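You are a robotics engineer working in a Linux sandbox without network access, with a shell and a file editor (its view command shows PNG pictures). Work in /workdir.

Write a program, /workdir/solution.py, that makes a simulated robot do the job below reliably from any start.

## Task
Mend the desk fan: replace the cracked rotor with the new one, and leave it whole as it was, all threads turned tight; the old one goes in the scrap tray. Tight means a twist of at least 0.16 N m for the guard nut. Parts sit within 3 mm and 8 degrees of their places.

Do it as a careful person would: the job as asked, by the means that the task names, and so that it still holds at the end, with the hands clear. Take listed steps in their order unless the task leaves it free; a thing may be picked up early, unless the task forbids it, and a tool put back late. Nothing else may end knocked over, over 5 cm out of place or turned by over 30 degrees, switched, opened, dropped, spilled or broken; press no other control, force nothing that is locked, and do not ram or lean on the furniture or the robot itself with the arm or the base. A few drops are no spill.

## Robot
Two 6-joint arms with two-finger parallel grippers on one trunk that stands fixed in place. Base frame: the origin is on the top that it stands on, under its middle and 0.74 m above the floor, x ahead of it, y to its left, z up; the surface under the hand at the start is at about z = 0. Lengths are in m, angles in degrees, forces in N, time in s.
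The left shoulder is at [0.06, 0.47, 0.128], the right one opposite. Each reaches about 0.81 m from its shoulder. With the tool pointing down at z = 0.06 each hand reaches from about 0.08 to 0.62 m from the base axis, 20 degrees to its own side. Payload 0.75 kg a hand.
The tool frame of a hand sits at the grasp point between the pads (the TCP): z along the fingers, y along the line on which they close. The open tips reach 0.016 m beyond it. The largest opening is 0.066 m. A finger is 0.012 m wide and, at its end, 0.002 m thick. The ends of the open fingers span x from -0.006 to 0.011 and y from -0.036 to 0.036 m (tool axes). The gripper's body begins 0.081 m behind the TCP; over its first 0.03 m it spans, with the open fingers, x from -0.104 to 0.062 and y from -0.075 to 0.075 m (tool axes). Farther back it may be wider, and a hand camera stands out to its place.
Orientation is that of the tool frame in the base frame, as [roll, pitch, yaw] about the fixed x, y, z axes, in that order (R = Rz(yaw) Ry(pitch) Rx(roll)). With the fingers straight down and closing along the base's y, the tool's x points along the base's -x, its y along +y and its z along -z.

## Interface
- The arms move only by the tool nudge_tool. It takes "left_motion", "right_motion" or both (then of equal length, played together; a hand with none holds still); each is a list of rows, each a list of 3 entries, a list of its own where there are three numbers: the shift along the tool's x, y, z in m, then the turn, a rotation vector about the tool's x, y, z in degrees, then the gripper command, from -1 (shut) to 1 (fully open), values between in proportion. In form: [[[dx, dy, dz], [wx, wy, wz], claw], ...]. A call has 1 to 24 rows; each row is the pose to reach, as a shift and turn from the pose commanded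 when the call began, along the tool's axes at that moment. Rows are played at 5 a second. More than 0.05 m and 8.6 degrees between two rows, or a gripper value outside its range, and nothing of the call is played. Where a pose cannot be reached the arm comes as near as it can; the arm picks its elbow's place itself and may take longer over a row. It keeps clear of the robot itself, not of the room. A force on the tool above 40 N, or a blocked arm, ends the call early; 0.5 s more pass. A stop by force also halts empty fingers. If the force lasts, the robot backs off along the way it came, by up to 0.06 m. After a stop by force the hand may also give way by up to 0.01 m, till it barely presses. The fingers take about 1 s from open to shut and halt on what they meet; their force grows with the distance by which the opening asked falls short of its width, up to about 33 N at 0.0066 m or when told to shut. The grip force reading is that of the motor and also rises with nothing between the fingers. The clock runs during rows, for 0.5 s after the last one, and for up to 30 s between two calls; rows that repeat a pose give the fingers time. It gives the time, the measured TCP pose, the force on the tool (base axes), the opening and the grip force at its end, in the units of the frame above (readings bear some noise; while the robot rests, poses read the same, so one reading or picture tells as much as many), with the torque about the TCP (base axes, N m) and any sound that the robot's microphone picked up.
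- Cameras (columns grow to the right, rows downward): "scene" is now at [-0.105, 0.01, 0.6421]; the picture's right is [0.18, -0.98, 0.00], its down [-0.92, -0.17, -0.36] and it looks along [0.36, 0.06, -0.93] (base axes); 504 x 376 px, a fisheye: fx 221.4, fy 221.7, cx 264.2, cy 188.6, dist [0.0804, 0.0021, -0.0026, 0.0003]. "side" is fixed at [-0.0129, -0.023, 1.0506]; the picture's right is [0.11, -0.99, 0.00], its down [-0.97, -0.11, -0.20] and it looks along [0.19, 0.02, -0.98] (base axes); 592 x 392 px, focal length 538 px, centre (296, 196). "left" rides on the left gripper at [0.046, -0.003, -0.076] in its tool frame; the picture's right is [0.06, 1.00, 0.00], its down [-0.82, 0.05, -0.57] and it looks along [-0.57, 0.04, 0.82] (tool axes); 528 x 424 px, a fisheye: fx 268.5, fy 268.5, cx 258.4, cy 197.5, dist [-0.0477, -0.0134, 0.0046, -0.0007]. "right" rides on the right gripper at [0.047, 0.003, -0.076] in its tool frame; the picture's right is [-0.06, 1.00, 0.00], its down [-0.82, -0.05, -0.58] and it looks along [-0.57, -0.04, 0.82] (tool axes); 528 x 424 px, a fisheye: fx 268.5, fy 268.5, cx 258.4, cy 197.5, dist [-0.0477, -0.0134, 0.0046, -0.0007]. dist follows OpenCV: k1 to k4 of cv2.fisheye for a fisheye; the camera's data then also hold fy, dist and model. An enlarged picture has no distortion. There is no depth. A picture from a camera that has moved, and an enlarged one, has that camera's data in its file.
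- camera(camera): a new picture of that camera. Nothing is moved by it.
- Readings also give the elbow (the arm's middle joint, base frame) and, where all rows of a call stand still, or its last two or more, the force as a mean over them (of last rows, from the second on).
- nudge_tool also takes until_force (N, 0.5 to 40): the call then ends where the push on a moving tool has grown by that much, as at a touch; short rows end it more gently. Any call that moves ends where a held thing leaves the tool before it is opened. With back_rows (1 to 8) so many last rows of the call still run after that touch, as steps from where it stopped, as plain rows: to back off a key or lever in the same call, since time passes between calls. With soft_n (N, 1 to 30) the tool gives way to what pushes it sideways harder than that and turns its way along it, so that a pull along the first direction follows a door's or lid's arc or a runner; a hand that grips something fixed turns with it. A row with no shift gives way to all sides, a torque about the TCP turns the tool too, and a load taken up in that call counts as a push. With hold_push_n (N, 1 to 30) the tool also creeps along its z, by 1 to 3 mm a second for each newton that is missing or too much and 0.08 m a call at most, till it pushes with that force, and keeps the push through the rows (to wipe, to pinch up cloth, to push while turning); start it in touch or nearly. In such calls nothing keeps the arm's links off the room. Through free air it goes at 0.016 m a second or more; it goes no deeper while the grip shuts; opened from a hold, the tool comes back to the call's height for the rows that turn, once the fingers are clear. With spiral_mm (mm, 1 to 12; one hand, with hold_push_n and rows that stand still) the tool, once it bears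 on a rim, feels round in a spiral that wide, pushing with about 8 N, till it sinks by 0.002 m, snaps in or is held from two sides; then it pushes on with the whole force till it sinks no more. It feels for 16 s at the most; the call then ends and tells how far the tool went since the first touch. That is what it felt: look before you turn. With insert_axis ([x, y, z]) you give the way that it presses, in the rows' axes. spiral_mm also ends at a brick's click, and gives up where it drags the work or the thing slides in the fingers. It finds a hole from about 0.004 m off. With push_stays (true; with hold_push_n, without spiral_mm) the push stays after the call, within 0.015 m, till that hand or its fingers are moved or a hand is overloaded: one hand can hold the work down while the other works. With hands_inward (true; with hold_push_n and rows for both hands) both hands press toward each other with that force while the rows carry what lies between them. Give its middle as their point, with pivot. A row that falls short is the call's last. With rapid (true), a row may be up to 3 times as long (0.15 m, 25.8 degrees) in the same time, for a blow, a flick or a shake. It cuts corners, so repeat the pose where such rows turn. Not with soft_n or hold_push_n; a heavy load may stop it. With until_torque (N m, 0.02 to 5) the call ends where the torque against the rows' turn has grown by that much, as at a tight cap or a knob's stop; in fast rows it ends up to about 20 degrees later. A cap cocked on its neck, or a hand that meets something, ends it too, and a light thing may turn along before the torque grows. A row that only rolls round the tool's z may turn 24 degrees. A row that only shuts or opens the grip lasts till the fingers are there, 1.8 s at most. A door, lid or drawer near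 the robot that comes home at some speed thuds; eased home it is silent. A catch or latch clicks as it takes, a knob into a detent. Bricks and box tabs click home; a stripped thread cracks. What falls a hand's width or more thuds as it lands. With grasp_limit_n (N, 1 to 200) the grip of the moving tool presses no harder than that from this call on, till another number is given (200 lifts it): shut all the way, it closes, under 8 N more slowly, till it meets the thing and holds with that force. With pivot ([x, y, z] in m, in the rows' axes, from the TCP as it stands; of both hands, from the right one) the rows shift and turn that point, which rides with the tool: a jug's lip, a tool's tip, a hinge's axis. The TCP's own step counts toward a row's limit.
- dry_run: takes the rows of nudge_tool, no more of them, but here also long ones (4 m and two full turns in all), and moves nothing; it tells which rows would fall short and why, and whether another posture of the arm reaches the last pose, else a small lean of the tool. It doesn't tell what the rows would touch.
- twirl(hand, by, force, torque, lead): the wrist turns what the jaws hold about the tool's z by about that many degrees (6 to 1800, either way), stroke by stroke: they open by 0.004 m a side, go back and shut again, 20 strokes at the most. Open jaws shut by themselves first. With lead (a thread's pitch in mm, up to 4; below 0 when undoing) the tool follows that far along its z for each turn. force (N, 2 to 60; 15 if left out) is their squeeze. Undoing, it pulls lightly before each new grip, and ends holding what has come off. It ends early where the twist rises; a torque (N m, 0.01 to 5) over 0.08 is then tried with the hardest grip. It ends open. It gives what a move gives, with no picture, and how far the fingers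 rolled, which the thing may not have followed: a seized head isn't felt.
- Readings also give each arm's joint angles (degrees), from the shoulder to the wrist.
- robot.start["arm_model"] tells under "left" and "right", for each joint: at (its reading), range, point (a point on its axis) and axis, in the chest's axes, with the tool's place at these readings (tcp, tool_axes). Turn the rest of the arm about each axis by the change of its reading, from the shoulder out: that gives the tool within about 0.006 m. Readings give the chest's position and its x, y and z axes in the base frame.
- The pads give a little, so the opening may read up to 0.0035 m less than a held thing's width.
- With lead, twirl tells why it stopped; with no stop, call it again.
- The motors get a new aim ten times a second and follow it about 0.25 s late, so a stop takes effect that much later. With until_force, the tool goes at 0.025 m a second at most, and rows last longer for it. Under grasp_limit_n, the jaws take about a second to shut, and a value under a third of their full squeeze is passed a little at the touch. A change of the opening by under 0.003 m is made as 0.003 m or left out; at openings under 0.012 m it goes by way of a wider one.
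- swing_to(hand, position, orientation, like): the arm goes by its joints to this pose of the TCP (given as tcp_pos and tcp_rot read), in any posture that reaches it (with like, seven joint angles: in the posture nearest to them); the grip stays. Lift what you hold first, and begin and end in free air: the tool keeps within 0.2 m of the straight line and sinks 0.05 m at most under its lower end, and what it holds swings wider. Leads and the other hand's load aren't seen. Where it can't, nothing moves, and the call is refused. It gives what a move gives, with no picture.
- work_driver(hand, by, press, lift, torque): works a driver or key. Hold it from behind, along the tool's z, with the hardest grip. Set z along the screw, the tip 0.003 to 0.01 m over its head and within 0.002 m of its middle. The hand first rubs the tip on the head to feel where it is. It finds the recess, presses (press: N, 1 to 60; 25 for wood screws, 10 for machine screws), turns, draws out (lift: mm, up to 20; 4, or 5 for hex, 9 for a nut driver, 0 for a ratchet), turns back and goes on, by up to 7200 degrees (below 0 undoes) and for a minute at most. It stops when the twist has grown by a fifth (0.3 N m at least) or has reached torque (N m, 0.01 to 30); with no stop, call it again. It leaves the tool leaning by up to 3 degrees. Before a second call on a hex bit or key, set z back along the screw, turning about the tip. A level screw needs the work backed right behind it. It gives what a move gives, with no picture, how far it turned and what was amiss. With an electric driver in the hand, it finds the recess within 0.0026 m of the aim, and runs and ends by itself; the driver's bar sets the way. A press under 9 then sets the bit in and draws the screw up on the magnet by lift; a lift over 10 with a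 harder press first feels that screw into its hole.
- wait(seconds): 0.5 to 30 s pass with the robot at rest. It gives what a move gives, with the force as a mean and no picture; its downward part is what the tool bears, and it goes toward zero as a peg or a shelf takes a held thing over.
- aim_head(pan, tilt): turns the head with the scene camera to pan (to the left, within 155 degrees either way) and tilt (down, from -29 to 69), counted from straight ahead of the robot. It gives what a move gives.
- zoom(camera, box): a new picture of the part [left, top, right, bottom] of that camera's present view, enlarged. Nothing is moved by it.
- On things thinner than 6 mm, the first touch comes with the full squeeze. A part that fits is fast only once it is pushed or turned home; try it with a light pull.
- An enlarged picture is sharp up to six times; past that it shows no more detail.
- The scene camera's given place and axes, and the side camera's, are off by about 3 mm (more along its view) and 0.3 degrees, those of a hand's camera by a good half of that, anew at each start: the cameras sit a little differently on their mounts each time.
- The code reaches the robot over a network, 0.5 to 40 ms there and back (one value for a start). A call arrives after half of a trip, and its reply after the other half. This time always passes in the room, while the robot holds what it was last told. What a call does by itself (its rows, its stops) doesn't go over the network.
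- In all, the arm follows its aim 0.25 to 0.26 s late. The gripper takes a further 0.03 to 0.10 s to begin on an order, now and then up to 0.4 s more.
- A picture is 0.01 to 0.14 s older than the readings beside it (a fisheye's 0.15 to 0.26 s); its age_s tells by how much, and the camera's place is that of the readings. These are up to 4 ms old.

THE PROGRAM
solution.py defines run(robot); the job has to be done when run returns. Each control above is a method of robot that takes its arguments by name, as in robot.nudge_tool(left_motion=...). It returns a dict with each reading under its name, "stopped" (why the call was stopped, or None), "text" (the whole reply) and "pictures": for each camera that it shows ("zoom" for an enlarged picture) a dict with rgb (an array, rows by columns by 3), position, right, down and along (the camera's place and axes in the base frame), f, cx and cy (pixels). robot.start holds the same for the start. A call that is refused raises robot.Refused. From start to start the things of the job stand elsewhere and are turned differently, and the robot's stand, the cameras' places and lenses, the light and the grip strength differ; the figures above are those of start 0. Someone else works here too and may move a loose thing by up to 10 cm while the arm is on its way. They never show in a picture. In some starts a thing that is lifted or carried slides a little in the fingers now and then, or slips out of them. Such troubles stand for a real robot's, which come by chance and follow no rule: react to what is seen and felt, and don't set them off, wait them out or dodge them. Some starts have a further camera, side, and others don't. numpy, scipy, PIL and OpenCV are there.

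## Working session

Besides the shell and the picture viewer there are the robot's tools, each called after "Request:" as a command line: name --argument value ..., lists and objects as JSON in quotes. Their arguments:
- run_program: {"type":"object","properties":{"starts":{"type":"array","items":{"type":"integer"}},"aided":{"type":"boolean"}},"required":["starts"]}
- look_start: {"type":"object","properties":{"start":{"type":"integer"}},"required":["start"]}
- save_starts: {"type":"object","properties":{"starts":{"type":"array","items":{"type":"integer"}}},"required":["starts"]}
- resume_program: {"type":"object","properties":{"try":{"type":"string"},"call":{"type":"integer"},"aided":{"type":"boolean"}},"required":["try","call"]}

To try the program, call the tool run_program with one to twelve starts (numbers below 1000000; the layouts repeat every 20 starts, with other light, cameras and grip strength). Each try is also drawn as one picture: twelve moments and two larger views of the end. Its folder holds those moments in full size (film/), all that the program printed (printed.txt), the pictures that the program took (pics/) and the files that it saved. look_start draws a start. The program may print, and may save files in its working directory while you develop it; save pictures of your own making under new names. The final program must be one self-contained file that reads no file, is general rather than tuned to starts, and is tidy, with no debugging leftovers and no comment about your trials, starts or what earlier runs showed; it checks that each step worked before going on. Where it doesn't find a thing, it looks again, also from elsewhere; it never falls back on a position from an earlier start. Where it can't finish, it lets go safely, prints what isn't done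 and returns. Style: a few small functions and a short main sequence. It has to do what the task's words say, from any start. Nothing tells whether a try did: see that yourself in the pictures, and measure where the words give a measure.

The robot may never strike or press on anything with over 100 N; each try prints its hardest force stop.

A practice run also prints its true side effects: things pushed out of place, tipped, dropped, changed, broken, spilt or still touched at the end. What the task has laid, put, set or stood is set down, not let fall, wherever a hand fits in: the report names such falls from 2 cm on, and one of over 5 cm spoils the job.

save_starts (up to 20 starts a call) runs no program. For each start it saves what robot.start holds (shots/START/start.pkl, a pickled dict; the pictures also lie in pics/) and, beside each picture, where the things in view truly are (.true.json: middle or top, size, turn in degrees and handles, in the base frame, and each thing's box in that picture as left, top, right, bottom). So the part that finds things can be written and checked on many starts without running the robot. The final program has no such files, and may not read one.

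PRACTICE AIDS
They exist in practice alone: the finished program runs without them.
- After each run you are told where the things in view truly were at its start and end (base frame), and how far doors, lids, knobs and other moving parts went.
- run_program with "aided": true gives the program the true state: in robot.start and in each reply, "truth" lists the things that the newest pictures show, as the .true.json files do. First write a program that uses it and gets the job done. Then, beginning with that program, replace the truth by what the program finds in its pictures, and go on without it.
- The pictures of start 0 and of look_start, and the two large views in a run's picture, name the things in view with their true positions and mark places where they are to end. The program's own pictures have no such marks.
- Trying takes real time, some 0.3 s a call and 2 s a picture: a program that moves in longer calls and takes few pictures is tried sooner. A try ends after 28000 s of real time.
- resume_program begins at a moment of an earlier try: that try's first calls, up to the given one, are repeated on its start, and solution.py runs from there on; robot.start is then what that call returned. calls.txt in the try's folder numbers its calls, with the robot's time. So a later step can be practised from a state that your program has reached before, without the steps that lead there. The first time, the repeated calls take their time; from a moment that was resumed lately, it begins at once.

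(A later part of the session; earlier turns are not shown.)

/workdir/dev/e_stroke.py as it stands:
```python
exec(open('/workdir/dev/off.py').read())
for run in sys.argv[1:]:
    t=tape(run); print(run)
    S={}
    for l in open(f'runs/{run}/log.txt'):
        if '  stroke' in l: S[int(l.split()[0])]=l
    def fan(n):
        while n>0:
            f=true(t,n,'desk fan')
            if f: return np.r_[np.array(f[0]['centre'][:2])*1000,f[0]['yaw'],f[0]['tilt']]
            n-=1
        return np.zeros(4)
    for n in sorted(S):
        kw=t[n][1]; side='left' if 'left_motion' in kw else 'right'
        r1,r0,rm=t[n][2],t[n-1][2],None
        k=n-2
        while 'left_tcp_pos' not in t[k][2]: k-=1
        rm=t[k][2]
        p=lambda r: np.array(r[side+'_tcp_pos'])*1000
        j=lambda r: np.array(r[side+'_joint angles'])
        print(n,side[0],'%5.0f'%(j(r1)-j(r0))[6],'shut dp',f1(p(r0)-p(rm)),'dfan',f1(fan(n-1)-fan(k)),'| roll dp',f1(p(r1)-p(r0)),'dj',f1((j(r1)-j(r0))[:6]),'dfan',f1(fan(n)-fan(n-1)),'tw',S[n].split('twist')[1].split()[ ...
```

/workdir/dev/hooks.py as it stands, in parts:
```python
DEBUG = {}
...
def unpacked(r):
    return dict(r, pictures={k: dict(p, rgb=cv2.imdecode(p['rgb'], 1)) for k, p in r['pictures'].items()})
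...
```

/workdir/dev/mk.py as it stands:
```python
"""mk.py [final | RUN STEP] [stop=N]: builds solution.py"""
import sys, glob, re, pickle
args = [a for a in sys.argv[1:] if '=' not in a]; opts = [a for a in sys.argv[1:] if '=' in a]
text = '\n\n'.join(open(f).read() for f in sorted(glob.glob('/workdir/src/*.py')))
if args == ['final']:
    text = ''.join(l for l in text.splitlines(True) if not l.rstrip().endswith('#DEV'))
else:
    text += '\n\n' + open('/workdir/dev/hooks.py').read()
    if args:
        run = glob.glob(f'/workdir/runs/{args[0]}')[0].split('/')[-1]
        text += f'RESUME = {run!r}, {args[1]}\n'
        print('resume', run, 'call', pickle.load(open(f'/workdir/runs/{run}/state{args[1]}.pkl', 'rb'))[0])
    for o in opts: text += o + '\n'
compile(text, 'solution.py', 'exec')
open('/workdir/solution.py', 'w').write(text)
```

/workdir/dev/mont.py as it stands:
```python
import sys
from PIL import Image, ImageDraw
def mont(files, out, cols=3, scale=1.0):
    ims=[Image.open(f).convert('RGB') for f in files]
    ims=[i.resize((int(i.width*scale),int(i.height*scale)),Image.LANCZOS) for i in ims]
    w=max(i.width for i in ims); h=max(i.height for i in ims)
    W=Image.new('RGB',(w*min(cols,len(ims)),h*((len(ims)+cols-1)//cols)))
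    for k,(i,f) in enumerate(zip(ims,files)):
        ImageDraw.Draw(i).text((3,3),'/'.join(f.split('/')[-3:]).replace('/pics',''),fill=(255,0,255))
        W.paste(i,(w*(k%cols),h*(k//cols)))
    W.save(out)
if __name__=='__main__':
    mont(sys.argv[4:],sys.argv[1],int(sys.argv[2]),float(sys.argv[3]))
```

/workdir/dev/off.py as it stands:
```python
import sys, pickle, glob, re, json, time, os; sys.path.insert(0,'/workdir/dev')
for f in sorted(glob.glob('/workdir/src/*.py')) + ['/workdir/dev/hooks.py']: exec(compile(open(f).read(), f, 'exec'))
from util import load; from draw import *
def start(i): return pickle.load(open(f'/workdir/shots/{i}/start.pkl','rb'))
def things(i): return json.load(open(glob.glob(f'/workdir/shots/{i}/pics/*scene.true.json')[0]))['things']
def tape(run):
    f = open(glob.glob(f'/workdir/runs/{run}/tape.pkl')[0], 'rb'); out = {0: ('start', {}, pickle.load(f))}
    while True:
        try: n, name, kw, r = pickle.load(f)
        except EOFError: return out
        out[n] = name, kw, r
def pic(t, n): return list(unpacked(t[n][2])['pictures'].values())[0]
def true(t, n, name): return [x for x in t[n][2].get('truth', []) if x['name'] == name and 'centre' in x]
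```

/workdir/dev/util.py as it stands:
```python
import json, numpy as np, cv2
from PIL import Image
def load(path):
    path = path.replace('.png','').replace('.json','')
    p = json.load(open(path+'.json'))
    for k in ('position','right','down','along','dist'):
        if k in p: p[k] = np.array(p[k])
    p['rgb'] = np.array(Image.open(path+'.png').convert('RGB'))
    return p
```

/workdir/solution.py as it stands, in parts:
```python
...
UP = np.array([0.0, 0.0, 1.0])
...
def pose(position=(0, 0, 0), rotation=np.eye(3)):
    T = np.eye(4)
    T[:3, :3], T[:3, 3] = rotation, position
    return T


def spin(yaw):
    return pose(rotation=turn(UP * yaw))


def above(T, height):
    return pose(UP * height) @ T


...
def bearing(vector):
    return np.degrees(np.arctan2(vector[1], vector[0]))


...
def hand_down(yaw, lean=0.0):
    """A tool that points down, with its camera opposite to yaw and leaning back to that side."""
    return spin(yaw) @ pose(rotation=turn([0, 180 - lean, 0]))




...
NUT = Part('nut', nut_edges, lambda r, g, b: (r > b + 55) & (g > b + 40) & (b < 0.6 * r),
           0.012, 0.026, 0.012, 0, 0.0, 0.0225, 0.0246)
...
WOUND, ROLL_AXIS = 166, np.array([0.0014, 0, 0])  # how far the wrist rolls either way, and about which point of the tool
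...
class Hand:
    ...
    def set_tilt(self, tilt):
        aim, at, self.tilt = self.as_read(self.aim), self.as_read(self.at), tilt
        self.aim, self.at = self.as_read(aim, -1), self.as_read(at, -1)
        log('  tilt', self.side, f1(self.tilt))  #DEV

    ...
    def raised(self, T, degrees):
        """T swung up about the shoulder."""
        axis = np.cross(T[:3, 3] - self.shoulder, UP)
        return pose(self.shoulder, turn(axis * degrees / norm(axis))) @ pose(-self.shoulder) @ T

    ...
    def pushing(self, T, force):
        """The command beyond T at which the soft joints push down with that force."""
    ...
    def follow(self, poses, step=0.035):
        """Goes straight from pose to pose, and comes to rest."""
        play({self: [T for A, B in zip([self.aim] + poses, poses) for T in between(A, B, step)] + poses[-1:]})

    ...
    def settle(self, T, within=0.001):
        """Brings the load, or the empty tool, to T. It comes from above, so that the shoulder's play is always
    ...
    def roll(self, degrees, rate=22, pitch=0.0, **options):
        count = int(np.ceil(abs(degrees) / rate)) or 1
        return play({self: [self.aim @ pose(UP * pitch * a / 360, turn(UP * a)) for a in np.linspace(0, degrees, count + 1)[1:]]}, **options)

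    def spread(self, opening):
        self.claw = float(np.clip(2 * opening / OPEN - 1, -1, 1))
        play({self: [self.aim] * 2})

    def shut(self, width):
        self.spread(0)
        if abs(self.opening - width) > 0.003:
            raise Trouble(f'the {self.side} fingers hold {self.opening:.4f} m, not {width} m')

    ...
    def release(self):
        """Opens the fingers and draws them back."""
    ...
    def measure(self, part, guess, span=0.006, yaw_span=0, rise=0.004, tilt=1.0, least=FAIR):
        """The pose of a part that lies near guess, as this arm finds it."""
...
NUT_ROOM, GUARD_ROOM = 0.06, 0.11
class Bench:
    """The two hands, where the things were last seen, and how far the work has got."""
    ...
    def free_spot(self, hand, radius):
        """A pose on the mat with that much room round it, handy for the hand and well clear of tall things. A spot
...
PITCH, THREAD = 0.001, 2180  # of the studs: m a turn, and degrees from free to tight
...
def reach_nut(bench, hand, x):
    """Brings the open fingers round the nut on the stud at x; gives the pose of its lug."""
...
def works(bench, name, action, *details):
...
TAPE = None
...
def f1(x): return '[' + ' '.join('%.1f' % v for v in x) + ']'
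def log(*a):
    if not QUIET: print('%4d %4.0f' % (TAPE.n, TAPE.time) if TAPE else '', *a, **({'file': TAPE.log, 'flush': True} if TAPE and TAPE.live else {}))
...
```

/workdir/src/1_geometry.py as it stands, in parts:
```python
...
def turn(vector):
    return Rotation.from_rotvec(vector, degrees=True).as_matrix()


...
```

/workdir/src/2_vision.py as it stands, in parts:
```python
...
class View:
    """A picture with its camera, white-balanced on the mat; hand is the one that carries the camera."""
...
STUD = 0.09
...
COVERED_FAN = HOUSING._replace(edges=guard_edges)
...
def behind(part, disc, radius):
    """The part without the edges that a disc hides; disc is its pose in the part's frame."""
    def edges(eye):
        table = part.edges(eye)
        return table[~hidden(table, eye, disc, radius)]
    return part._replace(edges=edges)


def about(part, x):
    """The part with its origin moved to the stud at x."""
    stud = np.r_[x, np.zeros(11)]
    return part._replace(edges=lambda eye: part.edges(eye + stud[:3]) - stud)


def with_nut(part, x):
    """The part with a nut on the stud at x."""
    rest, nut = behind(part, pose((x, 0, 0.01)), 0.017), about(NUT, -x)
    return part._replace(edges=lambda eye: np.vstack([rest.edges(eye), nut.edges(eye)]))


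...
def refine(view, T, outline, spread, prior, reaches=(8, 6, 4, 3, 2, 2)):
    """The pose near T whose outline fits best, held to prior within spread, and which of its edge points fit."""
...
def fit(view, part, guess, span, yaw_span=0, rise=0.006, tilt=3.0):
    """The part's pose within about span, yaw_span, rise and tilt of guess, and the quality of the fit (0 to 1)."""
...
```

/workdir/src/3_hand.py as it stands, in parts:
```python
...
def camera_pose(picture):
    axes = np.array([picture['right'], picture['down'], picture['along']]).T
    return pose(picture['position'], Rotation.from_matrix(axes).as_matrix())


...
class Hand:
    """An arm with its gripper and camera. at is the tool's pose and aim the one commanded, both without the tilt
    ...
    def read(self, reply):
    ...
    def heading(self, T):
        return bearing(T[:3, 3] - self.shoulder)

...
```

```bash
cd /workdir && grep "CREEP\|stroke\|TROUBLE\|tilt" runs/046_start10/log.txt | cut -c1-170 | head -80; python3 dev/e_stroke.py 046_start10
```

```text
 110  186   tilt left [2.9 -2.7 0.0]
 122  206   stroke -330 j7 -166.1 twist -0.09 [319.4 154.2 120.8] 0.0246 [-1.3  2.1  7.3]
 123  207   tilt left [2.9 -2.7 0.0]
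 132  222   stroke -330 j7 -165.9 twist -0.05 [317.2 156.0 122.1] 0.0246 [-4.7  7.2  5.5]
 139  235   stroke -330 j7 -165.8 twist -0.06 [315.1 157.0 124.4] 0.0246 [-1.7  2.4  8.6]
 147  245   stroke 305 j7 138.5 twist 0.14 [315.9 158.4 122.9] 0.0246 [-1.1  6.2  3.3]
 155  259   stroke 305 j7 140.7 twist 0.06 [318.2 161.3 122.4] 0.0248 [0.3 1.8 7.1]
 156  259 CREEP 200 (0, 0, 0) undo [7.0 4.0 7.0] do [-1.0 4.0 -3.0]
 157  260   tilt left [2.9 -2.7 0.0]
 165  271   stroke -330 j7 -165.6 twist -0.04 [318.5 162.0 121.4] 0.0252 [-3.6  4.3  3.8]
 172  285   stroke -330 j7 -165.4 twist -0.08 [316.5 163.8 123.2] 0.0248 [-1.4  1.   7.8]
 180  295   stroke 305 j7 138.6 twist 0.00 [318.3 166.5 120.9] 0.0248 [-2.8  6.   1. ]
 190  315   stroke 305 j7 140.1 twist 0.05 [318.7 166.8 121.9] 0.0248 [-5.4  6.9 -0.5]
 191  315 CREEP 10 (0, 0, 0) undo [8.0 4.0 7.0] do [-1.0 3.0 -2.0]
 192  316   tilt left [2.9 -2.7 0.0]
 200  327   stroke -330 j7 -165.7 twist -0.06 [317.3 168.3 123.1] 0.0254 [-3.2  4.   4. ]
 207  340   stroke -330 j7 -166.5 twist -0.07 [316.5 168.1 123.9] 0.0256 [-5.2  6.5 -0.1]
 217  355   stroke 305 j7 139.1 twist 0.01 [316.6 172.1 122.1] 0.025 [1.5 0.7 4.6]
 224  368   stroke 305 j7 141.5 twist -0.01 [319.2 175.9 119.2] 0.0256 [-0.9  0.2  4.9]
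 225  368 CREEP 5 (0, 0, 0) undo [4.0 3.0 4.0] do [1.0 7.0 -2.0]
 226  370   tilt left [2.9 -2.7 0.0]
 236  384   stroke -330 j7 -165.8 twist -0.11 [321.5 176.7 122.8] 0.025 [-3.2  5.2  3.3]
 245  403   stroke -330 j7 -166.3 twist -0.01 [321.2 176.4 122.3] 0.025 [ 2.5 -0.2  1.7]
 257  422   stroke 305 j7 139.1 twist 0.03 [320.6 176.5 121.4] 0.025 [-0.9 -0.2  3.7]
 266  440   stroke 305 j7 139.8 twist 0.08 [320.5 178.9 120.6] 0.025 [ 1.6 -1.2  6.1]
 267  440 CREEP 2.5 (0, 0, 0) undo [1.0 1.0 1.0] do [1.0 2.0 0.0]
 268  441   tilt left [4.4 -2.7 0.0]
 276  452   stroke -330 j7 -166.3 twist -0.07 [318.4 181.9 121.3] 0.0244 [-6.8  8.5  2. ]
 285  469   stroke -330 j7 -166.0 twist -0.10 [315.6 181.4 122.8] 0.0244 [-3.7  3.8  5.5]
 290  472 TROUBLE taking the left nut off the nut is not where it was
 307  498   tilt left [3.1 -1.2 0.0]
 317  515   stroke -330 j7 -166.3 twist -0.03 [312.0 182.2 124.4] 0.0244 [-9.1 10.4 -0.7]
 318  516   tilt left [3.1 -1.2 0.0]
 326  529   stroke -330 j7 -166.4 twist -0.03 [310.1 181.5 123.9] 0.0244 [-2.9  3.5  3.3]
 334  544   stroke -330 j7 -165.8 twist -0.05 [305.0 182.2 125.7] 0.0244 [-1.3  1.9  5.8]
 339  547 TROUBLE taking the left nut off the nut is not where it was
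 357  575   tilt left [2.4 -0.1 0.0]
 370  599   stroke -330 j7 -165.9 twist -0.07 [305.4 182.2 127.7] 0.0242 [-2.3  3.5  0.7]
 371  600   tilt left [2.4 -0.1 0.0]
 381  617   stroke -330 j7 -166.2 twist -0.04 [303.2 182.2 124.6] 0.0244 [-1.3  0.3  5.1]
 389  632   stroke -330 j7 -166.2 twist -0.03 [301.2 182.3 126.6] 0.0244 [ 1.4 -0.5  3.5]
 394  635 TROUBLE taking the left nut off the nut is not where it was
 412  663   tilt left [2.1 -0.0 0.0]
 423  682   stroke -330 j7 -165.6 twist -0.01 [301.1 180.8 126.0] 0.024 [-2.8  5.2 -1. ]
 424  683   tilt left [2.1 -0.0 0.0]
 433  698   stroke -330 j7 -165.9 twist -0.05 [298.8 181.0 124.7] 0.0242 [-2.7  3.5  4. ]
 441  714   stroke -330 j7 -166.3 twist -0.06 [297.6 180.3 125.9] 0.0242 [ 1.  -1.6  4.5]
 446  716 TROUBLE taking the left nut off the nut is not where it was
 464  744   tilt left [1.7 -0.3 0.0]
 474  762   stroke -330 j7 -165.9 twist 0.04 [295.8 179.6 125.3] 0.0244 [0.4 0.3 3.2]
 475  763   tilt left [1.7 -0.3 0.0]
 485  780   stroke -330 j7 -165.8 twist 0.02 [299.6 178.2 123.4] 0.0244 [-4.4  4.1 -0.8]
 489  786 TROUBLE taking the left nut off the nut is not where it was
046_start10
122 l   329 shut dp [-0.5 0.0 -1.5] dfan [0.0 0.0 0.0 0.0] | roll dp [-0.5 1.0 0.7] dj [0.0 0.1 0.0 -0.2 -0.1 0.6] dfan [0.0 1.0 1.0 0.0] tw -0.09 open 0.0248 0.0246
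132 l   329 shut dp [0.6 0.7 -0.2] dfan [0.0 0.0 0.0 0.0] | roll dp [-1.4 1.9 0.5] dj [-0.1 0.0 0.0 -0.1 0.1 0.8] dfan [3.0 2.0 4.0 0.0] tw -0.05 open 0.0246 0.0246
139 l   329 shut dp [-0.1 -0.2 -0.1] dfan [0.0 0.0 -1.0 0.0] | roll dp [-1.0 1.3 0.7] dj [0.1 0.0 0.0 -0.2 0.0 0.7] dfan [4.0 2.0 4.0 0.0] tw -0.06 open 0.0246 0.0246
147 l  -304 shut dp [0.3 0.7 -1.3] dfan [-1.0 0.0 0.0 0.0] | roll dp [1.4 1.0 -0.6] dj [-0.1 0.1 0.0 -0.1 -0.3 0.1] dfan [1.0 2.0 -1.0 0.0] tw 0.14 open 0.0246 0.0246
155 l  -304 shut dp [0.1 0.2 -0.2] dfan [0.0 0.0 0.0 0.0] | roll dp [1.0 1.4 -0.8] dj [-0.1 0.1 0.0 0.0 -0.3 0.1] dfan [-1.0 2.0 -2.0 0.0] tw 0.06 open 0.0248 0.0248
165 l   330 shut dp [0.2 0.8 -1.7] dfan [0.0 0.0 0.0 0.0] | roll dp [-0.7 0.6 0.3] dj [0.1 0.0 0.0 -0.1 0.0 0.4] dfan [2.0 1.0 2.0 0.0] tw -0.04 open 0.0254 0.0252
172 l   329 shut dp [-0.2 -0.3 -0.7] dfan [0.0 0.0 0.0 0.0] | roll dp [-0.8 1.2 -0.2] dj [0.0 0.0 0.0 0.0 0.2 0.4] dfan [6.0 3.0 5.0 0.0] tw -0.08 open 0.0252 0.0248
180 l  -304 shut dp [0.1 1.2 -1.6] dfan [-1.0 0.0 0.0 0.0] | roll dp [2.8 2.0 -0.7] dj [-0.4 0.1 0.0 0.0 -0.4 -0.1] dfan [0.0 3.0 -3.0 0.0] tw 0.00 open 0.0248 0.0248
190 l  -304 shut dp [0.3 0.3 -0.1] dfan [0.0 0.0 1.0 0.0] | roll dp [-0.6 -0.5 -0.9] dj [0.1 0.1 0.0 0.0 0.1 0.0] dfan [0.0 0.0 0.0 0.0] tw 0.05 open 0.0248 0.0248
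200 l   329 shut dp [0.1 0.2 -0.2] dfan [0.0 0.0 0.0 0.0] | roll dp [-1.0 1.0 0.4] dj [0.0 0.1 0.0 -0.3 0.2 0.7] dfan [2.0 2.0 2.0 0.0] tw -0.06 open 0.0252 0.0254
207 l   330 shut dp [-0.3 0.7 -1.9] dfan [0.0 -1.0 1.0 0.0] | roll dp [-0.4 0.5 0.6] dj [0.0 0.1 0.0 -0.2 0.0 0.4] dfan [2.0 2.0 1.0 0.0] tw -0.07 open 0.0256 0.0256
217 l  -304 shut dp [0.1 0.5 -1.6] dfan [0.0 0.0 0.0 0.0] | roll dp [0.7 2.5 -0.9] dj [-0.1 0.1 0.0 0.1 -0.6 0.3] dfan [0.0 3.0 -2.0 0.0] tw 0.01 open 0.0256 0.025
224 l  -304 shut dp [-0.2 1.1 -2.3] dfan [0.0 1.0 1.0 0.0] | roll dp [1.0 1.9 -1.0] dj [-0.1 0.1 0.0 0.1 -0.2 0.0] dfan [1.0 3.0 -1.0 0.0] tw -0.01 open 0.0256 0.0256
236 l   329 shut dp [0.4 0.3 -1.8] dfan [0.0 0.0 0.0 0.0] | roll dp [0.3 0.5 0.0] dj [0.0 0.2 0.0 -0.3 0.0 0.5] dfan [1.0 0.0 0.0 0.0] tw -0.11 open 0.0256 0.025
245 l   330 shut dp [0.5 0.6 -1.9] dfan [0.0 0.0 0.0 0.0] | roll dp [-0.2 0.0 0.1] dj [0.1 0.0 0.0 0.0 -0.2 0.1] dfan [0.0 1.0 1.0 0.0] tw -0.01 open 0.0248 0.025
257 l  -304 shut dp [0.5 -0.2 -0.1] dfan [0.0 0.0 0.0 0.0] | roll dp [-0.3 -0.4 -0.5] dj [0.0 0.1 0.0 0.0 0.0 0.0] dfan [0.0 0.0 0.0 0.0] tw 0.03 open 0.025 0.025
266 l  -304 shut dp [0.4 1.0 -2.1] dfan [0.0 0.0 0.0 0.0] | roll dp [0.6 1.1 -0.9] dj [-0.2 0.1 0.0 0.1 -0.1 0.0] dfan [1.0 2.0 0.0 0.0] tw 0.08 open 0.0252 0.025
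276 l   329 shut dp [-0.2 0.3 -1.0] dfan [0.0 0.0 0.0 0.0] | roll dp [-1.6 2.2 0.1] dj [0.0 0.1 0.0 0.0 0.1 0.8] dfan [8.0 5.0 7.0 0.0] tw -0.07 open 0.0246 0.0244
285 l   329 shut dp [0.5 0.3 0.0] dfan [0.0 0.0 0.0 0.0] | roll dp [-2.1 1.4 -0.2] dj [-0.1 0.1 0.0 -0.1 0.4 0.7] dfan [3.0 3.0 4.0 0.0] tw -0.10 open 0.0244 0.0244
317 l   329 shut dp [0.0 0.5 -0.4] dfan [0.0 0.0 0.0 0.0] | roll dp [-2.6 1.3 -0.3] dj [0.1 0.0 0.0 0.0 0.0 0.9] dfan [4.0 5.0 6.0 0.0] tw -0.03 open 0.0244 0.0244
326 l   329 shut dp [0.2 0.2 -1.6] dfan [0.0 0.0 0.0 0.0] | roll dp [-1.8 0.5 0.1] dj [0.1 0.0 0.0 0.0 0.1 0.4] dfan [2.0 3.0 4.0 0.0] tw -0.03 open 0.0244 0.0244
334 l   329 shut dp [0.3 0.6 -1.2] dfan [0.0 0.0 0.0 0.0] | roll dp [-3.3 0.7 0.2] dj [0.2 0.1 0.0 -0.1 0.3 0.8] dfan [5.0 7.0 7.0 0.0] tw -0.05 open 0.0244 0.0244
370 l   329 shut dp [-0.3 -0.4 -0.2] dfan [-1.0 0.0 -1.0 0.0] | roll dp [0.2 0.4 0.2] dj [-0.1 0.1 0.0 -0.2 0.0 0.3] dfan [1.0 1.0 1.0 0.0] tw -0.07 open 0.0242 0.0242
381 l   329 shut dp [-0.3 -0.1 -0.2] dfan [-1.0 0.0 1.0 0.0] | roll dp [-0.9 1.4 0.0] dj [0.1 0.1 0.0 -0.1 -0.1 0.7] dfan [0.0 2.0 1.0 0.0] tw -0.04 open 0.0244 0.0244
389 l   330 shut dp [-0.5 -0.4 0.0] dfan [0.0 0.0 0.0 0.0] | roll dp [-0.4 0.2 0.5] dj [0.1 0.0 0.0 -0.1 -0.1 0.3] dfan [1.0 2.0 2.0 0.0] tw -0.03 open 0.0244 0.0244
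423 l   329 shut dp [0.3 0.4 -1.2] dfan [0.0 0.0 1.0 0.0] | roll dp [-0.1 0.4 0.9] dj [0.0 0.0 0.0 -0.2 -0.1 0.3] dfan [0.0 0.0 0.0 0.0] tw -0.01 open 0.024 0.024
433 l   330 shut dp [0.3 -0.3 -0.1] dfan [0.0 0.0 0.0 0.0] | roll dp [-0.6 -0.6 0.3] dj [0.0 0.1 0.0 -0.2 0.1 0.4] dfan [1.0 3.0 2.0 0.0] tw -0.05 open 0.0242 0.0242
441 l   329 shut dp [0.0 0.1 -1.1] dfan [0.0 0.0 0.0 0.0] | roll dp [-0.2 0.1 0.2] dj [0.1 0.0 0.0 -0.1 -0.1 0.1] dfan [0.0 1.0 2.0 0.0] tw -0.06 open 0.0242 0.0242
474 l   329 shut dp [0.0 0.0 -0.1] dfan [0.0 0.0 0.0 0.0] | roll dp [-0.2 0.1 0.0] dj [0.0 0.2 0.0 -0.2 0.1 0.4] dfan [-3.0 1.0 1.0 0.0] tw 0.04 open 0.0244 0.0244
485 l   329 shut dp [0.1 -0.2 -0.4] dfan [0.0 0.0 0.0 0.0] | roll dp [-1.2 -0.1 -0.4] dj [0.1 0.3 0.0 -0.3 0.2 0.6] dfan [8.0 -9.0 4.0 0.0] tw 0.02 open 0.026 0.0244
```

```bash
cd /workdir && cat > dev/x_creep.py <<'EOF'
def fan_true():
    TAPE.camera(camera='scene')
    f = [t for t in TAPE.truth if t['name'] == 'desk fan'][0]
    return np.r_[np.array(f['centre'][:2]) * 1000, f['yaw']]
def stroke(hand, degrees, axis=ROLL_AXIS, press=0, dz=0):
    hand.spread(NUT.width + 0.013)
    nut = hand.at[:3, 3] - UP * NUT.grip
    hand.follow([hand.raised(hand.aim, 2.5)])
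    hand.roll((140 if degrees > 0 else -WOUND) - degrees - hand.wound)
    nut = hand.measure(NUT, pose(nut) @ spin(bearing(hand.at[:, 0])), 0.008, rise=0.006)
    hand.settle(above(nut, NUT.grip + dz) @ hand_down(180) @ pose(-np.array(axis)))
    hand.shut(NUT.width)
    if press: hand.follow([hand.pushing(hand.aim, press)])
    hand.roll(degrees, 22, PITCH)
    log('  stroke', degrees, 'j7', hand.wound, 'twist %.2f' % hand.twist, f1(hand.at[:3, 3] * 1000), hand.opening, hand.force)
def remove_nut(bench, x):
    hand = bench.right if x > 0 else bench.left
    bench.free_spot(hand, NUT_ROOM)
    lug = reach_nut(bench, hand, x)
    stroke(hand, -330)
    tilt = hand.tilt
    for dt, kw in VARIANTS:
        hand.set_tilt(tilt + dt)
        a = fan_true(); stroke(hand, -305, **kw); stroke(hand, -305, **kw); b = fan_true(); stroke(hand, 305, **kw); stroke(hand, 305, **kw); c = fan_true()
        log('CREEP', dt, kw, 'undo', f1(b - a), 'do', f1(c - b))
    hand.release()
    raise SystemExit
STEPS = tuple((n, remove_nut, *d) if i < 2 else (n, f, *d) for i, (n, f, *d) in enumerate(STEPS))
def attempt(bench, name, step, *details):
    return works(bench, name, Bench.find_fan) and works(bench, name, step, *details)
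Z = (0, 0, 0)
VARIANTS = [((-1.5, 0, 0), {}), ((0, 1.5, 0), {}), ((0, -1.5, 0), {}), (Z, dict(axis=(0.0026, 0, 0))), (Z, dict(axis=(0.0002, 0, 0))), (Z, dict(press=3)), (Z, dict(press=-3)), (Z, dict(dz=0.005)), (Z, {})]
EOF
python3 dev/mk.py 045_start10 1 && cat dev/x_creep.py >> solution.py
```

```text
resume 045_start10 call 101
```

Request:
resume_program --try "045_start10" --call 101 --aided true

```text
start 10: the program ran to its end; ended at 395 s after 147 calls; force stops 0; side effects: none; picture: runs/047_start10/film.png
truly, at the start (base frame, m): desk fan middle [0.324, 0.072, 0.053], turned -89.0 degrees; fan guard middle [0.324, 0.072, 0.104], turned -89.0 degrees; new rotor middle [0.262, -0.215, 0.014], turned -103.0 degrees; guard nut middle [0.323, 0.162, 0.106], turned -89.0 degrees; guard nut middle [0.326, -0.018, 0.106], turned -89.0 degrees; cracked rotor middle [0.323, 0.07, 0.078], turned -89.0 degrees; scrap tray top [0.272, 0.305, 0.004], turned -85.0 degrees; scrap tray middle [0.272, 0.305, 0.015], turned -85.0 degrees; leaflet middle [0.554, 0.089, 0.133], turned -87.0 degrees
truly, at the end (base frame, m): desk fan middle [0.352, 0.097, 0.053], turned -62.0 degrees; fan guard middle [0.352, 0.098, 0.104], turned -62.0 degrees; new rotor middle [0.262, -0.215, 0.014], turned -103.0 degrees; guard nut middle [0.31, 0.177, 0.109], turned 134.0 degrees; guard nut middle [0.166, -0.091, 0.008], turned -90.0 degrees; cracked rotor middle [0.351, 0.095, 0.078], turned -62.0 degrees; scrap tray top [0.272, 0.305, 0.004], turned -85.0 degrees; scrap tray middle [0.272, 0.305, 0.015], turned -85.0 degrees; leaflet middle [0.554, 0.089, 0.133], turned -87.0 degrees
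Trouble in taking the left nut off: the nut is not where it was
Not done: taking the left nut off, taking the guard off, scrapping the cracked rotor, fitting the new rotor, fitting the guard, doing up the right nut, doing up the left nut
```

```bash
cd /workdir && grep "CREEP\|TROUBLE" runs/047_start10/log.txt | cut -c1-170 | head -80; python3 dev/e_stroke.py 047_start10 | cut -c1-180
```

```text
 156  260 CREEP (-1.5, 0, 0) {} undo [4.0 3.0 3.0] do [-5.0 3.0 -3.0]
 191  312 CREEP (0, 1.5, 0) {} undo [0.0 0.0 1.0] do [0.0 5.0 -2.0]
 226  365 CREEP (0, -1.5, 0) {} undo [8.0 2.0 8.0] do [2.0 4.0 2.0]
 248  394 TROUBLE taking the left nut off the nut is not where it was
047_start10
121 l   329 shut dp [-0.1 0.0 -0.7] dfan [0.0 0.0 0.0 0.0] | roll dp [-0.8 1.4 0.6] dj [0.0 0.1 0.0 -0.1 0.0 0.7] dfan [1.0 1.0 2.0 0.0] tw -0.12 open 0.0246 0.0246
132 l   304 shut dp [-0.4 -0.2 -1.0] dfan [0.0 0.0 0.0 0.0] | roll dp [0.7 2.0 0.3] dj [-0.1 0.0 0.0 -0.2 -0.3 0.5] dfan [3.0 2.0 2.0 0.0] tw -0.04 open 0.0244 0.0244
139 l   304 shut dp [-0.2 0.8 -1.2] dfan [0.0 0.0 0.0 0.0] | roll dp [-0.1 1.2 0.3] dj [0.0 -0.1 0.0 -0.1 -0.2 0.4] dfan [1.0 1.0 1.0 0.0] tw -0.08 open 0.0244 0.0244
148 l  -304 shut dp [0.2 0.7 -0.7] dfan [-1.0 0.0 0.0 0.0] | roll dp [-1.2 0.4 -1.1] dj [0.2 0.2 0.0 -0.1 -0.2 0.4] dfan [-1.0 1.0 -1.0 0.0] tw 0.09 open 0.0244 0.0242
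155 l  -304 shut dp [0.0 0.0 -1.1] dfan [0.0 0.0 0.0 0.0] | roll dp [0.2 0.9 -1.1] dj [-0.1 0.2 0.0 0.0 -0.1 0.2] dfan [-3.0 2.0 -2.0 0.0] tw 0.04 open 0.0244 0.0244
165 l   304 shut dp [0.0 -0.2 -0.1] dfan [0.0 0.0 0.0 0.0] | roll dp [0.1 0.6 0.1] dj [-0.1 0.1 0.0 -0.2 0.1 0.4] dfan [0.0 0.0 1.0 0.0] tw -0.03 open 0.0244 0.024
172 l   304 shut dp [0.2 0.2 0.0] dfan [0.0 0.0 0.0 0.0] | roll dp [0.2 0.3 -0.1] dj [-0.1 0.0 0.0 0.0 0.1 0.2] dfan [0.0 0.0 0.0 0.0] tw -0.01 open 0.0244 0.0242
180 l  -304 shut dp [0.1 0.4 -2.2] dfan [0.0 0.0 0.0 0.0] | roll dp [1.4 1.3 -0.8] dj [-0.2 0.1 0.0 0.0 -0.1 0.0] dfan [-1.0 2.0 -1.0 0.0] tw 0.00 open 0.0244 0.0244
190 l  -304 shut dp [0.1 0.0 -0.2] dfan [0.0 0.0 0.0 0.0] | roll dp [0.8 0.6 -0.6] dj [0.0 0.3 0.0 -0.2 -0.5 0.3] dfan [1.0 2.0 -1.0 0.0] tw 0.08 open 0.0244 0.0244
200 l   304 shut dp [-1.1 0.0 -0.8] dfan [1.0 0.0 0.0 0.0] | roll dp [-0.4 1.8 0.3] dj [-0.1 0.0 0.0 -0.1 0.0 0.6] dfan [3.0 1.0 3.0 0.0] tw -0.10 open 0.0244 0.0244
209 l   304 shut dp [0.3 0.5 -0.4] dfan [0.0 0.0 0.0 0.0] | roll dp [-0.9 1.6 0.1] dj [0.0 0.0 0.0 -0.1 0.0 0.7] dfan [5.0 1.0 5.0 0.0] tw -0.03 open 0.0244 0.0244
218 l  -304 shut dp [0.0 0.3 -0.7] dfan [0.0 1.0 0.0 0.0] | roll dp [-0.7 0.2 -1.1] dj [0.0 0.1 0.0 0.0 0.0 0.2] dfan [1.0 1.0 1.0 0.0] tw 0.08 open 0.0244 0.0244
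225 l  -304 shut dp [0.1 0.1 -0.1] dfan [-1.0 0.0 0.0 0.0] | roll dp [-0.5 0.0 -1.3] dj [0.1 0.1 0.0 0.0 -0.1 0.0] dfan [2.0 2.0 1.0 0.0] tw 0.02 open 0.0244 0.0244
235 l   304 shut dp [0.0 -0.5 -0.4] dfan [0.0 0.0 0.0 0.0] | roll dp [-0.1 2.6 0.3] dj [-0.2 0.1 0.0 -0.3 0.0 1.0] dfan [10.0 4.0 8.0 0.0] tw -0.10 open 0.0244 0.0244
243 l   304 shut dp [-0.5 -0.4 -1.4] dfan [0.0 0.0 0.0 0.0] | roll dp [-1.6 2.1 0.1] dj [0.0 0.0 0.0 -0.1 0.1 0.9] dfan [6.0 4.0 7.0 0.0] tw -0.03 open 0.0244 0.0242
```

```bash
cd /workdir && cat > dev/e_tilt.py <<'EOF'
exec(open('/workdir/dev/off.py').read())
QUIET=True
class R: pass
for run in sys.argv[1:]:
    t=tape(run); r=R(); r.start=unpacked(t[0][2]); H={s:Hand(r,s) for s in('left','right')}
    print(run)
    for n in sorted(t):
        name,kw,rep=t[n]
        if 'left_tcp_pos' in rep:
            for h in H.values(): h.read(rep)
        if name!='camera' or kw['camera']=='scene': continue
        h=H[kw['camera']]; p=pic(t,n); f=true(t,n,'desk fan')
        if not f or h.at[2,3]>.2: continue
        h.at=camera_pose(p)@h.mount; h.true_from_read=np.eye(4); v=View(p,h)
        x=STUD if h.side=='right' else -STUD
        part=about(behind(behind(COVERED_FAN,pose((STUD,0,.012)),.018),pose((-STUD,0,.012)),.018),x)
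        g=pose((*h.at[:2,3],.099))@spin(f[0]['yaw'])
        nutpart=about(with_nut(with_nut(COVERED_FAN,STUD),-STUD),x)
        T,q=fit(v,nutpart,g,.012,12,.012,5)
        T,fi=refine(v,T,part.edges,[.01]*3+[6]*3,T,(3,2,2))
        tl=turn(-UP*h.heading(h.at))@np.degrees(np.cross(UP,T[:3,2]))
        print(' ',n,h.side[0],'roll %5.0f'%h.wound,'z %.0f'%(h.at[2,3]*1000),'q %.2f n %d'%(fi.mean(),len(fi)),'tilt',f1(tl[:2]),'sd',f1(DEBUG['sd'][3:5]),'at',f1(T[:3,3]*1000),'yaw %.1f'%bearing(T[:,0]))
EOF
python3 dev/e_tilt.py 043_start3 043_start14 043_start12
```

```text
043_start3
  13 r roll    48 z 169 q 0.60 n 99 tilt [-2.1 -2.5] sd [1.0 0.9] at [225.0 -108.5 95.2] yaw -75.2
  16 r roll    52 z 145 q 0.61 n 80 tilt [-1.8 -2.3] sd [0.6 1.0] at [222.8 -108.6 97.1] yaw -75.1
  21 r roll   141 z 120 q 0.94 n 81 tilt [-2.4 -1.9] sd [2.3 1.0] at [222.9 -108.8 98.0] yaw -79.4
  23 r roll    71 z 120 q 0.75 n 36 tilt [-1.7 -2.2] sd [1.7 3.3] at [222.8 -108.8 97.7] yaw -70.5
  25 r roll     0 z 120 q 0.78 n 115 tilt [-1.7 -2.2] sd [0.3 0.4] at [223.4 -109.3 97.0] yaw -69.5
  27 r roll   -71 z 120 q 0.73 n 109 tilt [-1.7 -2.4] sd [0.3 0.5] at [222.6 -109.4 96.5] yaw -73.8
  29 r roll  -142 z 120 q 0.74 n 50 tilt [-1.7 -2.2] sd [1.1 1.8] at [222.9 -109.3 97.2] yaw -68.8
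  31 r roll   -39 z 121 q 0.56 n 95 tilt [-2.2 -2.6] sd [0.6 0.7] at [221.8 -109.9 97.0] yaw -81.9
  47 l roll   -89 z 169 q 0.73 n 116 tilt [6.2 0.2] sd [0.8 0.5] at [188.9 53.5 93.0] yaw -80.6
  50 l roll   -87 z 142 q 0.71 n 72 tilt [5.6 0.5] sd [0.5 1.2] at [187.6 51.9 96.1] yaw -81.5
  55 l roll   142 z 118 q 0.83 n 63 tilt [5.9 0.2] sd [0.8 2.6] at [186.5 50.3 95.7] yaw -85.1
  57 l roll    71 z 117 q 0.77 n 128 tilt [5.8 0.7] sd [0.3 0.2] at [186.8 51.9 95.9] yaw -78.1
  59 l roll    -0 z 118 q 0.82 n 95 tilt [5.4 0.3] sd [0.5 0.4] at [186.7 52.1 95.3] yaw -78.3
  61 l roll   -70 z 118 q 0.74 n 108 tilt [5.4 0.4] sd [0.4 0.4] at [185.5 51.3 95.4] yaw -77.2
  63 l roll  -142 z 118 q 0.81 n 70 tilt [5.2 0.3] sd [1.8 2.5] at [185.7 50.4 96.1] yaw -77.8
  65 l roll   -39 z 118 q 0.81 n 115 tilt [5.2 0.2] sd [0.4 0.3] at [185.4 51.5 95.2] yaw -86.6
043_start14
  13 r roll    75 z 177 q 0.68 n 145 tilt [-1.7 1.1] sd [0.7 0.5] at [337.0 -63.2 93.2] yaw -112.9
  15 r roll    79 z 142 q 0.73 n 77 tilt [-1.6 0.4] sd [0.6 1.1] at [338.0 -62.7 96.1] yaw -112.2
  20 r roll   141 z 120 q 0.88 n 74 tilt [-0.1 -0.1] sd [2.0 1.7] at [338.5 -62.0 97.0] yaw -117.9
  22 r roll    72 z 120 q 0.77 n 65 tilt [-0.8 0.6] sd [0.5 1.1] at [337.6 -62.3 96.4] yaw -107.6
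  24 r roll    -0 z 120 q 0.69 n 101 tilt [-1.7 0.1] sd [0.3 0.6] at [338.6 -63.3 95.6] yaw -110.6
  26 r roll   -70 z 120 q 0.75 n 126 tilt [-1.8 -0.2] sd [0.4 0.3] at [339.6 -62.9 95.7] yaw -106.7
  28 r roll  -142 z 120 q 0.73 n 51 tilt [-1.6 0.0] sd [1.6 2.3] at [339.9 -61.9 97.2] yaw -107.1
  30 r roll   -40 z 120 q 0.41 n 111 tilt [0.8 -1.4] sd [0.5 0.7] at [338.7 -64.1 96.6] yaw -118.4
  46 l roll   -27 z 180 q 0.81 n 134 tilt [0.3 -0.9] sd [0.5 0.6] at [397.4 103.9 97.1] yaw -109.5
  48 l roll   -28 z 146 q 0.74 n 73 tilt [0.2 -0.8] sd [0.4 1.1] at [397.4 103.6 98.7] yaw -109.9
  53 l roll   141 z 120 q 0.80 n 128 tilt [0.3 -0.7] sd [0.3 0.3] at [396.9 104.9 99.0] yaw -118.7
  55 l roll    71 z 120 q 0.79 n 99 tilt [0.2 -0.8] sd [0.4 0.5] at [397.3 103.9 98.7] yaw -109.1
  57 l roll     1 z 121 q 0.82 n 119 tilt [-0.2 -0.8] sd [0.4 0.3] at [397.2 103.6 98.4] yaw -102.4
  59 l roll   -70 z 121 q 0.79 n 43 tilt [0.3 -0.2] sd [1.7 3.0] at [397.2 104.1 100.7] yaw -104.4
  61 l roll  -143 z 121 q 0.94 n 78 tilt [0.4 -1.4] sd [2.0 1.5] at [397.5 104.2 99.3] yaw -109.4
  63 l roll   -39 z 121 q 0.80 n 30 tilt [0.8 0.2] sd [1.2 4.3] at [396.5 104.0 102.3] yaw -117.2
043_start12
  12 r roll    36 z 167 q 0.56 n 73 tilt [-2.0 -3.1] sd [1.6 1.3] at [308.6 -120.9 97.8] yaw -73.3
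  15 r roll    40 z 146 q 0.61 n 57 tilt [-1.3 -3.0] sd [0.9 1.7] at [305.9 -120.5 99.0] yaw -73.4
  20 r roll   142 z 122 q 0.95 n 76 tilt [-2.0 -3.9] sd [2.5 1.0] at [305.9 -118.9 99.1] yaw -75.1
  22 r roll    71 z 122 q 0.75 n 40 tilt [-1.1 -2.9] sd [1.9 3.1] at [304.6 -119.8 100.5] yaw -68.0
  24 r roll    -0 z 122 q 0.76 n 123 tilt [-1.7 -3.2] sd [0.3 0.3] at [305.5 -121.9 99.3] yaw -67.9
  26 r roll   -70 z 122 q 0.51 n 106 tilt [-1.6 -4.2] sd [0.7 0.6] at [307.6 -119.5 98.0] yaw -67.5
  28 r roll  -142 z 122 q 0.67 n 66 tilt [-1.5 -4.0] sd [0.5 1.0] at [307.0 -118.8 98.5] yaw -68.5
  30 r roll   -39 z 122 q 0.57 n 103 tilt [-1.5 -3.7] sd [0.5 0.4] at [307.1 -120.6 98.4] yaw -73.4
  47 l roll   -81 z 182 q 0.77 n 142 tilt [-3.0 1.3] sd [0.5 0.4] at [250.2 45.1 99.5] yaw -68.8
  49 l roll   -84 z 146 q 0.68 n 72 tilt [-3.7 1.4] sd [0.6 1.4] at [253.9 45.8 101.4] yaw -69.3
  54 l roll   141 z 125 q 0.80 n 56 tilt [-1.0 1.2] sd [1.0 1.8] at [255.4 45.1 105.5] yaw -74.2
  56 l roll    72 z 126 q 0.77 n 128 tilt [-3.2 1.6] sd [0.4 0.2] at [254.6 44.9 101.4] yaw -63.4
  58 l roll    -0 z 126 q 0.78 n 97 tilt [-3.6 1.1] sd [0.6 0.6] at [256.2 44.2 100.1] yaw -64.6
  60 l roll   -70 z 126 q 0.73 n 96 tilt [-3.7 1.5] sd [0.4 0.4] at [255.9 45.5 101.2] yaw -64.1
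  62 l roll  -142 z 126 q 0.84 n 74 tilt [-2.4 1.8] sd [2.6 1.8] at [254.9 45.8 101.2] yaw -68.0
  64 l roll   -39 z 126 q 0.75 n 120 tilt [-3.7 1.3] sd [0.5 0.2] at [255.3 44.6 100.4] yaw -75.7
```

```bash
cd /workdir && grep "CREEP\|  stroke\|TROUBLE\|fit nut" runs/046_start10/log.txt | sed 's/ sd \[[^]]*\]//' | cut -c1-170 | head -52;  grep "fit nut" runs/047_start10/log.txt | tail -3
```

```text
 118  197   fit nut l q 1.00 n 46 d [1.6 -0.0 0.8 0.0 -0.0 -0.0] at [320.9 151.8 99.4] y-36 t0.0 TRUE [322.0 161.0 106.0] y-88.0 t0
 122  206   stroke -330 j7 -166.1 twist -0.09 [319.4 154.2 120.8] 0.0246 [-1.3  2.1  7.3]
 128  213   fit nut l q 0.93 n 44 d [0.1 -0.3 2.3 0.0 -0.0 -0.0] at [319.9 153.1 100.5] y-36 t0.0 TRUE [321.0 162.0 107.0] y-118.0 t0
 132  222   stroke -330 j7 -165.9 twist -0.05 [317.2 156.0 122.1] 0.0246 [-4.7  7.2  5.5]
 136  228   fit nut l q 1.00 n 48 d [-1.1 0.4 1.8 -0.0 0.0 -0.0] at [317.6 154.5 101.1] y-37 t0.0 TRUE [319.0 163.0 108.0] y-148.0 t0
 139  235   stroke -330 j7 -165.8 twist -0.06 [315.1 157.0 124.4] 0.0246 [-1.7  2.4  8.6]
 144  238   fit nut l q 0.64 n 45 d [-0.2 -1.6 1.3 0.0 -0.0 -0.0] at [315.0 155.3 101.8] y-68 t0.0 TRUE [317.0 164.0 109.0] y-178.0 t0
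 147  245   stroke 305 j7 138.5 twist 0.14 [315.9 158.4 122.9] 0.0246 [-1.1  6.2  3.3]
 151  250   fit nut l q 0.61 n 41 d [1.9 0.2 1.2 0.0 -0.0 -0.0] at [317.3 157.9 100.5] y-69 t0.0 TRUE [319.0 167.0 108.0] y-122.0 t0
 155  259   stroke 305 j7 140.7 twist 0.06 [318.2 161.3 122.4] 0.0248 [0.3 1.8 7.1]
 156  259 CREEP 200 (0, 0, 0) undo [7.0 4.0 7.0] do [-1.0 4.0 -3.0]
 162  264   fit nut l q 0.84 n 43 d [2.0 -0.3 2.7 0.0 -0.0 -0.0] at [319.9 160.5 100.6] y-36 t0.0 TRUE [321.0 170.0 108.0] y-66.0 t0
 165  271   stroke -330 j7 -165.6 twist -0.04 [318.5 162.0 121.4] 0.0252 [-3.6  4.3  3.8]
 169  277   fit nut l q 0.73 n 44 d [0.2 -0.6 2.8 0.0 -0.0 -0.0] at [318.7 161.4 101.7] y-36 t0.0 TRUE [320.0 170.0 108.0] y-98.0 t0
 172  285   stroke -330 j7 -165.4 twist -0.08 [316.5 163.8 123.2] 0.0248 [-1.4  1.   7.8]
 177  288   fit nut l q 0.55 n 44 d [-0.8 -1.4 1.2 -0.0 0.0 -0.0] at [316.1 162.1 101.6] y-67 t0.0 TRUE [318.0 171.0 109.0] y-136.0 t0
 180  295   stroke 305 j7 138.6 twist 0.00 [318.3 166.5 120.9] 0.0248 [-2.8  6.   1. ]
 184  301   fit nut l q 0.56 n 39 d [2.9 0.4 2.1 0.0 -0.0 -0.0] at [319.4 166.0 100.4] y-68 t0.0 TRUE [321.0 175.0 108.0] y-81.0 t0
 190  315   stroke 305 j7 140.1 twist 0.05 [318.7 166.8 121.9] 0.0248 [-5.4  6.9 -0.5]
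 191  315 CREEP 10 (0, 0, 0) undo [8.0 4.0 7.0] do [-1.0 3.0 -2.0]
 197  319   fit nut l q 0.74 n 43 d [1.1 -0.2 1.6 -0.0 -0.0 -0.0] at [319.8 166.5 100.9] y-36 t0.0 TRUE [320.0 175.0 108.0] y-25.0 t0
 200  327   stroke -330 j7 -165.7 twist -0.06 [317.3 168.3 123.1] 0.0254 [-3.2  4.   4. ]
 204  333   fit nut l q 0.76 n 46 d [-0.2 -0.7 1.3 -0.0 -0.0 -0.0] at [318.1 166.5 102.0] y-35 t0.0 TRUE [319.0 176.0 109.0] y-56.0 t0
 207  340   stroke -330 j7 -166.5 twist -0.07 [316.5 168.1 123.9] 0.0256 [-5.2  6.5 -0.1]
 212  343   fit nut l q 0.54 n 46 d [-0.2 -0.3 0.4 -0.0 -0.0 -0.0] at [316.2 167.5 101.8] y-67 t0.0 TRUE [318.0 176.0 109.0] y-88.0 t0
 217  355   stroke 305 j7 139.1 twist 0.01 [316.6 172.1 122.1] 0.025 [1.5 0.7 4.6]
 221  360   fit nut l q 0.54 n 39 d [4.1 1.1 0.1 -0.0 0.0 -0.0] at [319.1 172.3 99.5] y-69 t0.0 TRUE [321.0 181.0 109.0] y-4.0 t0
 224  368   stroke 305 j7 141.5 twist -0.01 [319.2 175.9 119.2] 0.0256 [-0.9  0.2  4.9]
 225  368 CREEP 5 (0, 0, 0) undo [4.0 3.0 4.0] do [1.0 7.0 -2.0]
 231  372   fit nut l q 0.74 n 43 d [2.5 -1.1 4.4 0.0 -0.0 -0.0] at [321.5 174.7 101.0] y-35 t0.0 TRUE [322.0 184.0 108.0] y55.0 t0
 236  384   stroke -330 j7 -165.8 twist -0.11 [321.5 176.7 122.8] 0.025 [-3.2  5.2  3.3]
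 240  390   fit nut l q 0.71 n 45 d [0.1 -0.5 1.4 -0.0 -0.0 -0.0] at [321.7 175.5 101.7] y-34 t0.0 TRUE [322.0 185.0 109.0] y14.0 t0
 245  403   stroke -330 j7 -166.3 twist -0.01 [321.2 176.4 122.3] 0.025 [ 2.5 -0.2  1.7]
 250  406   fit nut l q 0.47 n 47 d [-0.1 0.3 1.0 0.0 -0.0 -0.0] at [320.5 176.4 100.7] y-66 t0.0 TRUE [322.0 185.0 110.0] y-16.0 t0
 257  422   stroke 305 j7 139.1 twist 0.03 [320.6 176.5 121.4] 0.025 [-0.9 -0.2  3.7]
 261  428   fit nut l q 0.46 n 48 d [-0.6 0.5 1.3 0.0 -0.0 -0.0] at [320.0 176.4 100.1] y-67 t0.0 TRUE [322.0 185.0 109.0] y40.0 t0
 266  440   stroke 305 j7 139.8 twist 0.08 [320.5 178.9 120.6] 0.025 [ 1.6 -1.2  6.1]
 267  440 CREEP 2.5 (0, 0, 0) undo [1.0 1.0 1.0] do [1.0 2.0 0.0]
 273  444   fit nut l q 0.70 n 43 d [2.4 -0.1 2.6 -0.0 0.0 -0.0] at [321.7 178.0 100.4] y-35 t0.0 TRUE [323.0 187.0 108.0] y99.0 t0
 276  452   stroke -330 j7 -166.3 twist -0.07 [318.4 181.9 121.3] 0.0244 [-6.8  8.5  2. ]
 280  458   fit nut l q 0.62 n 42 d [-0.7 -1.6 3.4 -0.0 0.0 -0.0] at [318.7 179.6 102.1] y-35 t0.0 TRUE [320.0 189.0 109.0] y72.0 t0
 285  469   stroke -330 j7 -166.0 twist -0.10 [315.6 181.4 122.8] 0.0244 [-3.7  3.8  5.5]
 290  472   fit nut l q 0.36 n 42 d [-1.7 0.2 0.5 -0.0 0.0 -0.0] at [315.1 180.3 101.1] y-67 t0.0 TRUE [317.0 189.0 110.0] y43.0 t0
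 290  472 TROUBLE taking the left nut off the nut is not where it was
 314  508   fit nut l q 0.68 n 44 d [0.1 0.5 1.9 -0.0 0.0 -0.0] at [316.5 179.9 102.5] y-34 t0.0 TRUE [317.0 189.0 110.0] y43.0 t0
 317  515   stroke -330 j7 -166.3 twist -0.03 [312.0 182.2 124.4] 0.0244 [-9.1 10.4 -0.7]
 323  522   fit nut l q 0.64 n 44 d [0.3 -1.0 0.6 -0.0 -0.0 -0.0] at [312.6 180.7 102.6] y-35 t0.0 TRUE [313.0 189.0 111.0] y15.0 t0
 326  529   stroke -330 j7 -166.4 twist -0.03 [310.1 181.5 123.9] 0.0244 [-2.9  3.5  3.3]
 330  535   fit nut l q 0.53 n 43 d [-0.4 -1.6 2.2 -0.0 0.0 -0.0] at [309.7 179.9 103.5] y-35 t0.0 TRUE [311.0 189.0 112.0] y-15.0 t0
 334  544   stroke -330 j7 -165.8 twist -0.05 [305.0 182.2 125.7] 0.0244 [-1.3  1.9  5.8]
 339  547   fit nut l q 0.40 n 42 d [-1.0 -0.7 0.8 -0.0 -0.0 -0.0] at [305.3 180.1 104.0] y-67 t0.0 TRUE [306.0 189.0 112.0] y-46.0 t0
 339  547 TROUBLE taking the left nut off the nut is not where it was
 231  368   fit nut l q 0.95 n 42 d [1.4 -0.0 0.6 0.0 0.0 -0.0] sd [0.3 0.1 0.5 0.1 0.1 0.1] at [314.4 167.7 100.0] y-12 t0.0 TRUE [316.0 176.0 107.0] y-115.0 t0
 239  383   fit nut l q 1.00 n 46 d [0.3 -0.6 1.8 -0.0 0.0 -0.0] sd [0.3 0.1 0.5 0.1 0.1 0.1] at [312.7 168.1 100.7] y-11 t0.0 TRUE [314.0 176.0 108.0] y-169.0 t0
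 248  394   fit nut l q 0.37 n 43 d [-1.7 -0.1 -0.1 -0.0 0.0 0.0] sd [0.5 0.6 2.2 0.1 0.1 0.1] at [308.4 168.5 99.7] y-68 t0.0 TRUE [310.0 177.0 109.0] y134.0 t0
```

```bash
cd /workdir && python3 dev/mont.py /tmp/m.png 2 0.6 runs/046_start10/fits/0290_nut.jpg runs/045_start14/fits/0621_nut.jpg runs/045_start14/fits/0556_nut.jpg runs/045_start3/fits/0521_nut.jpg
```

```text
(no output)
```

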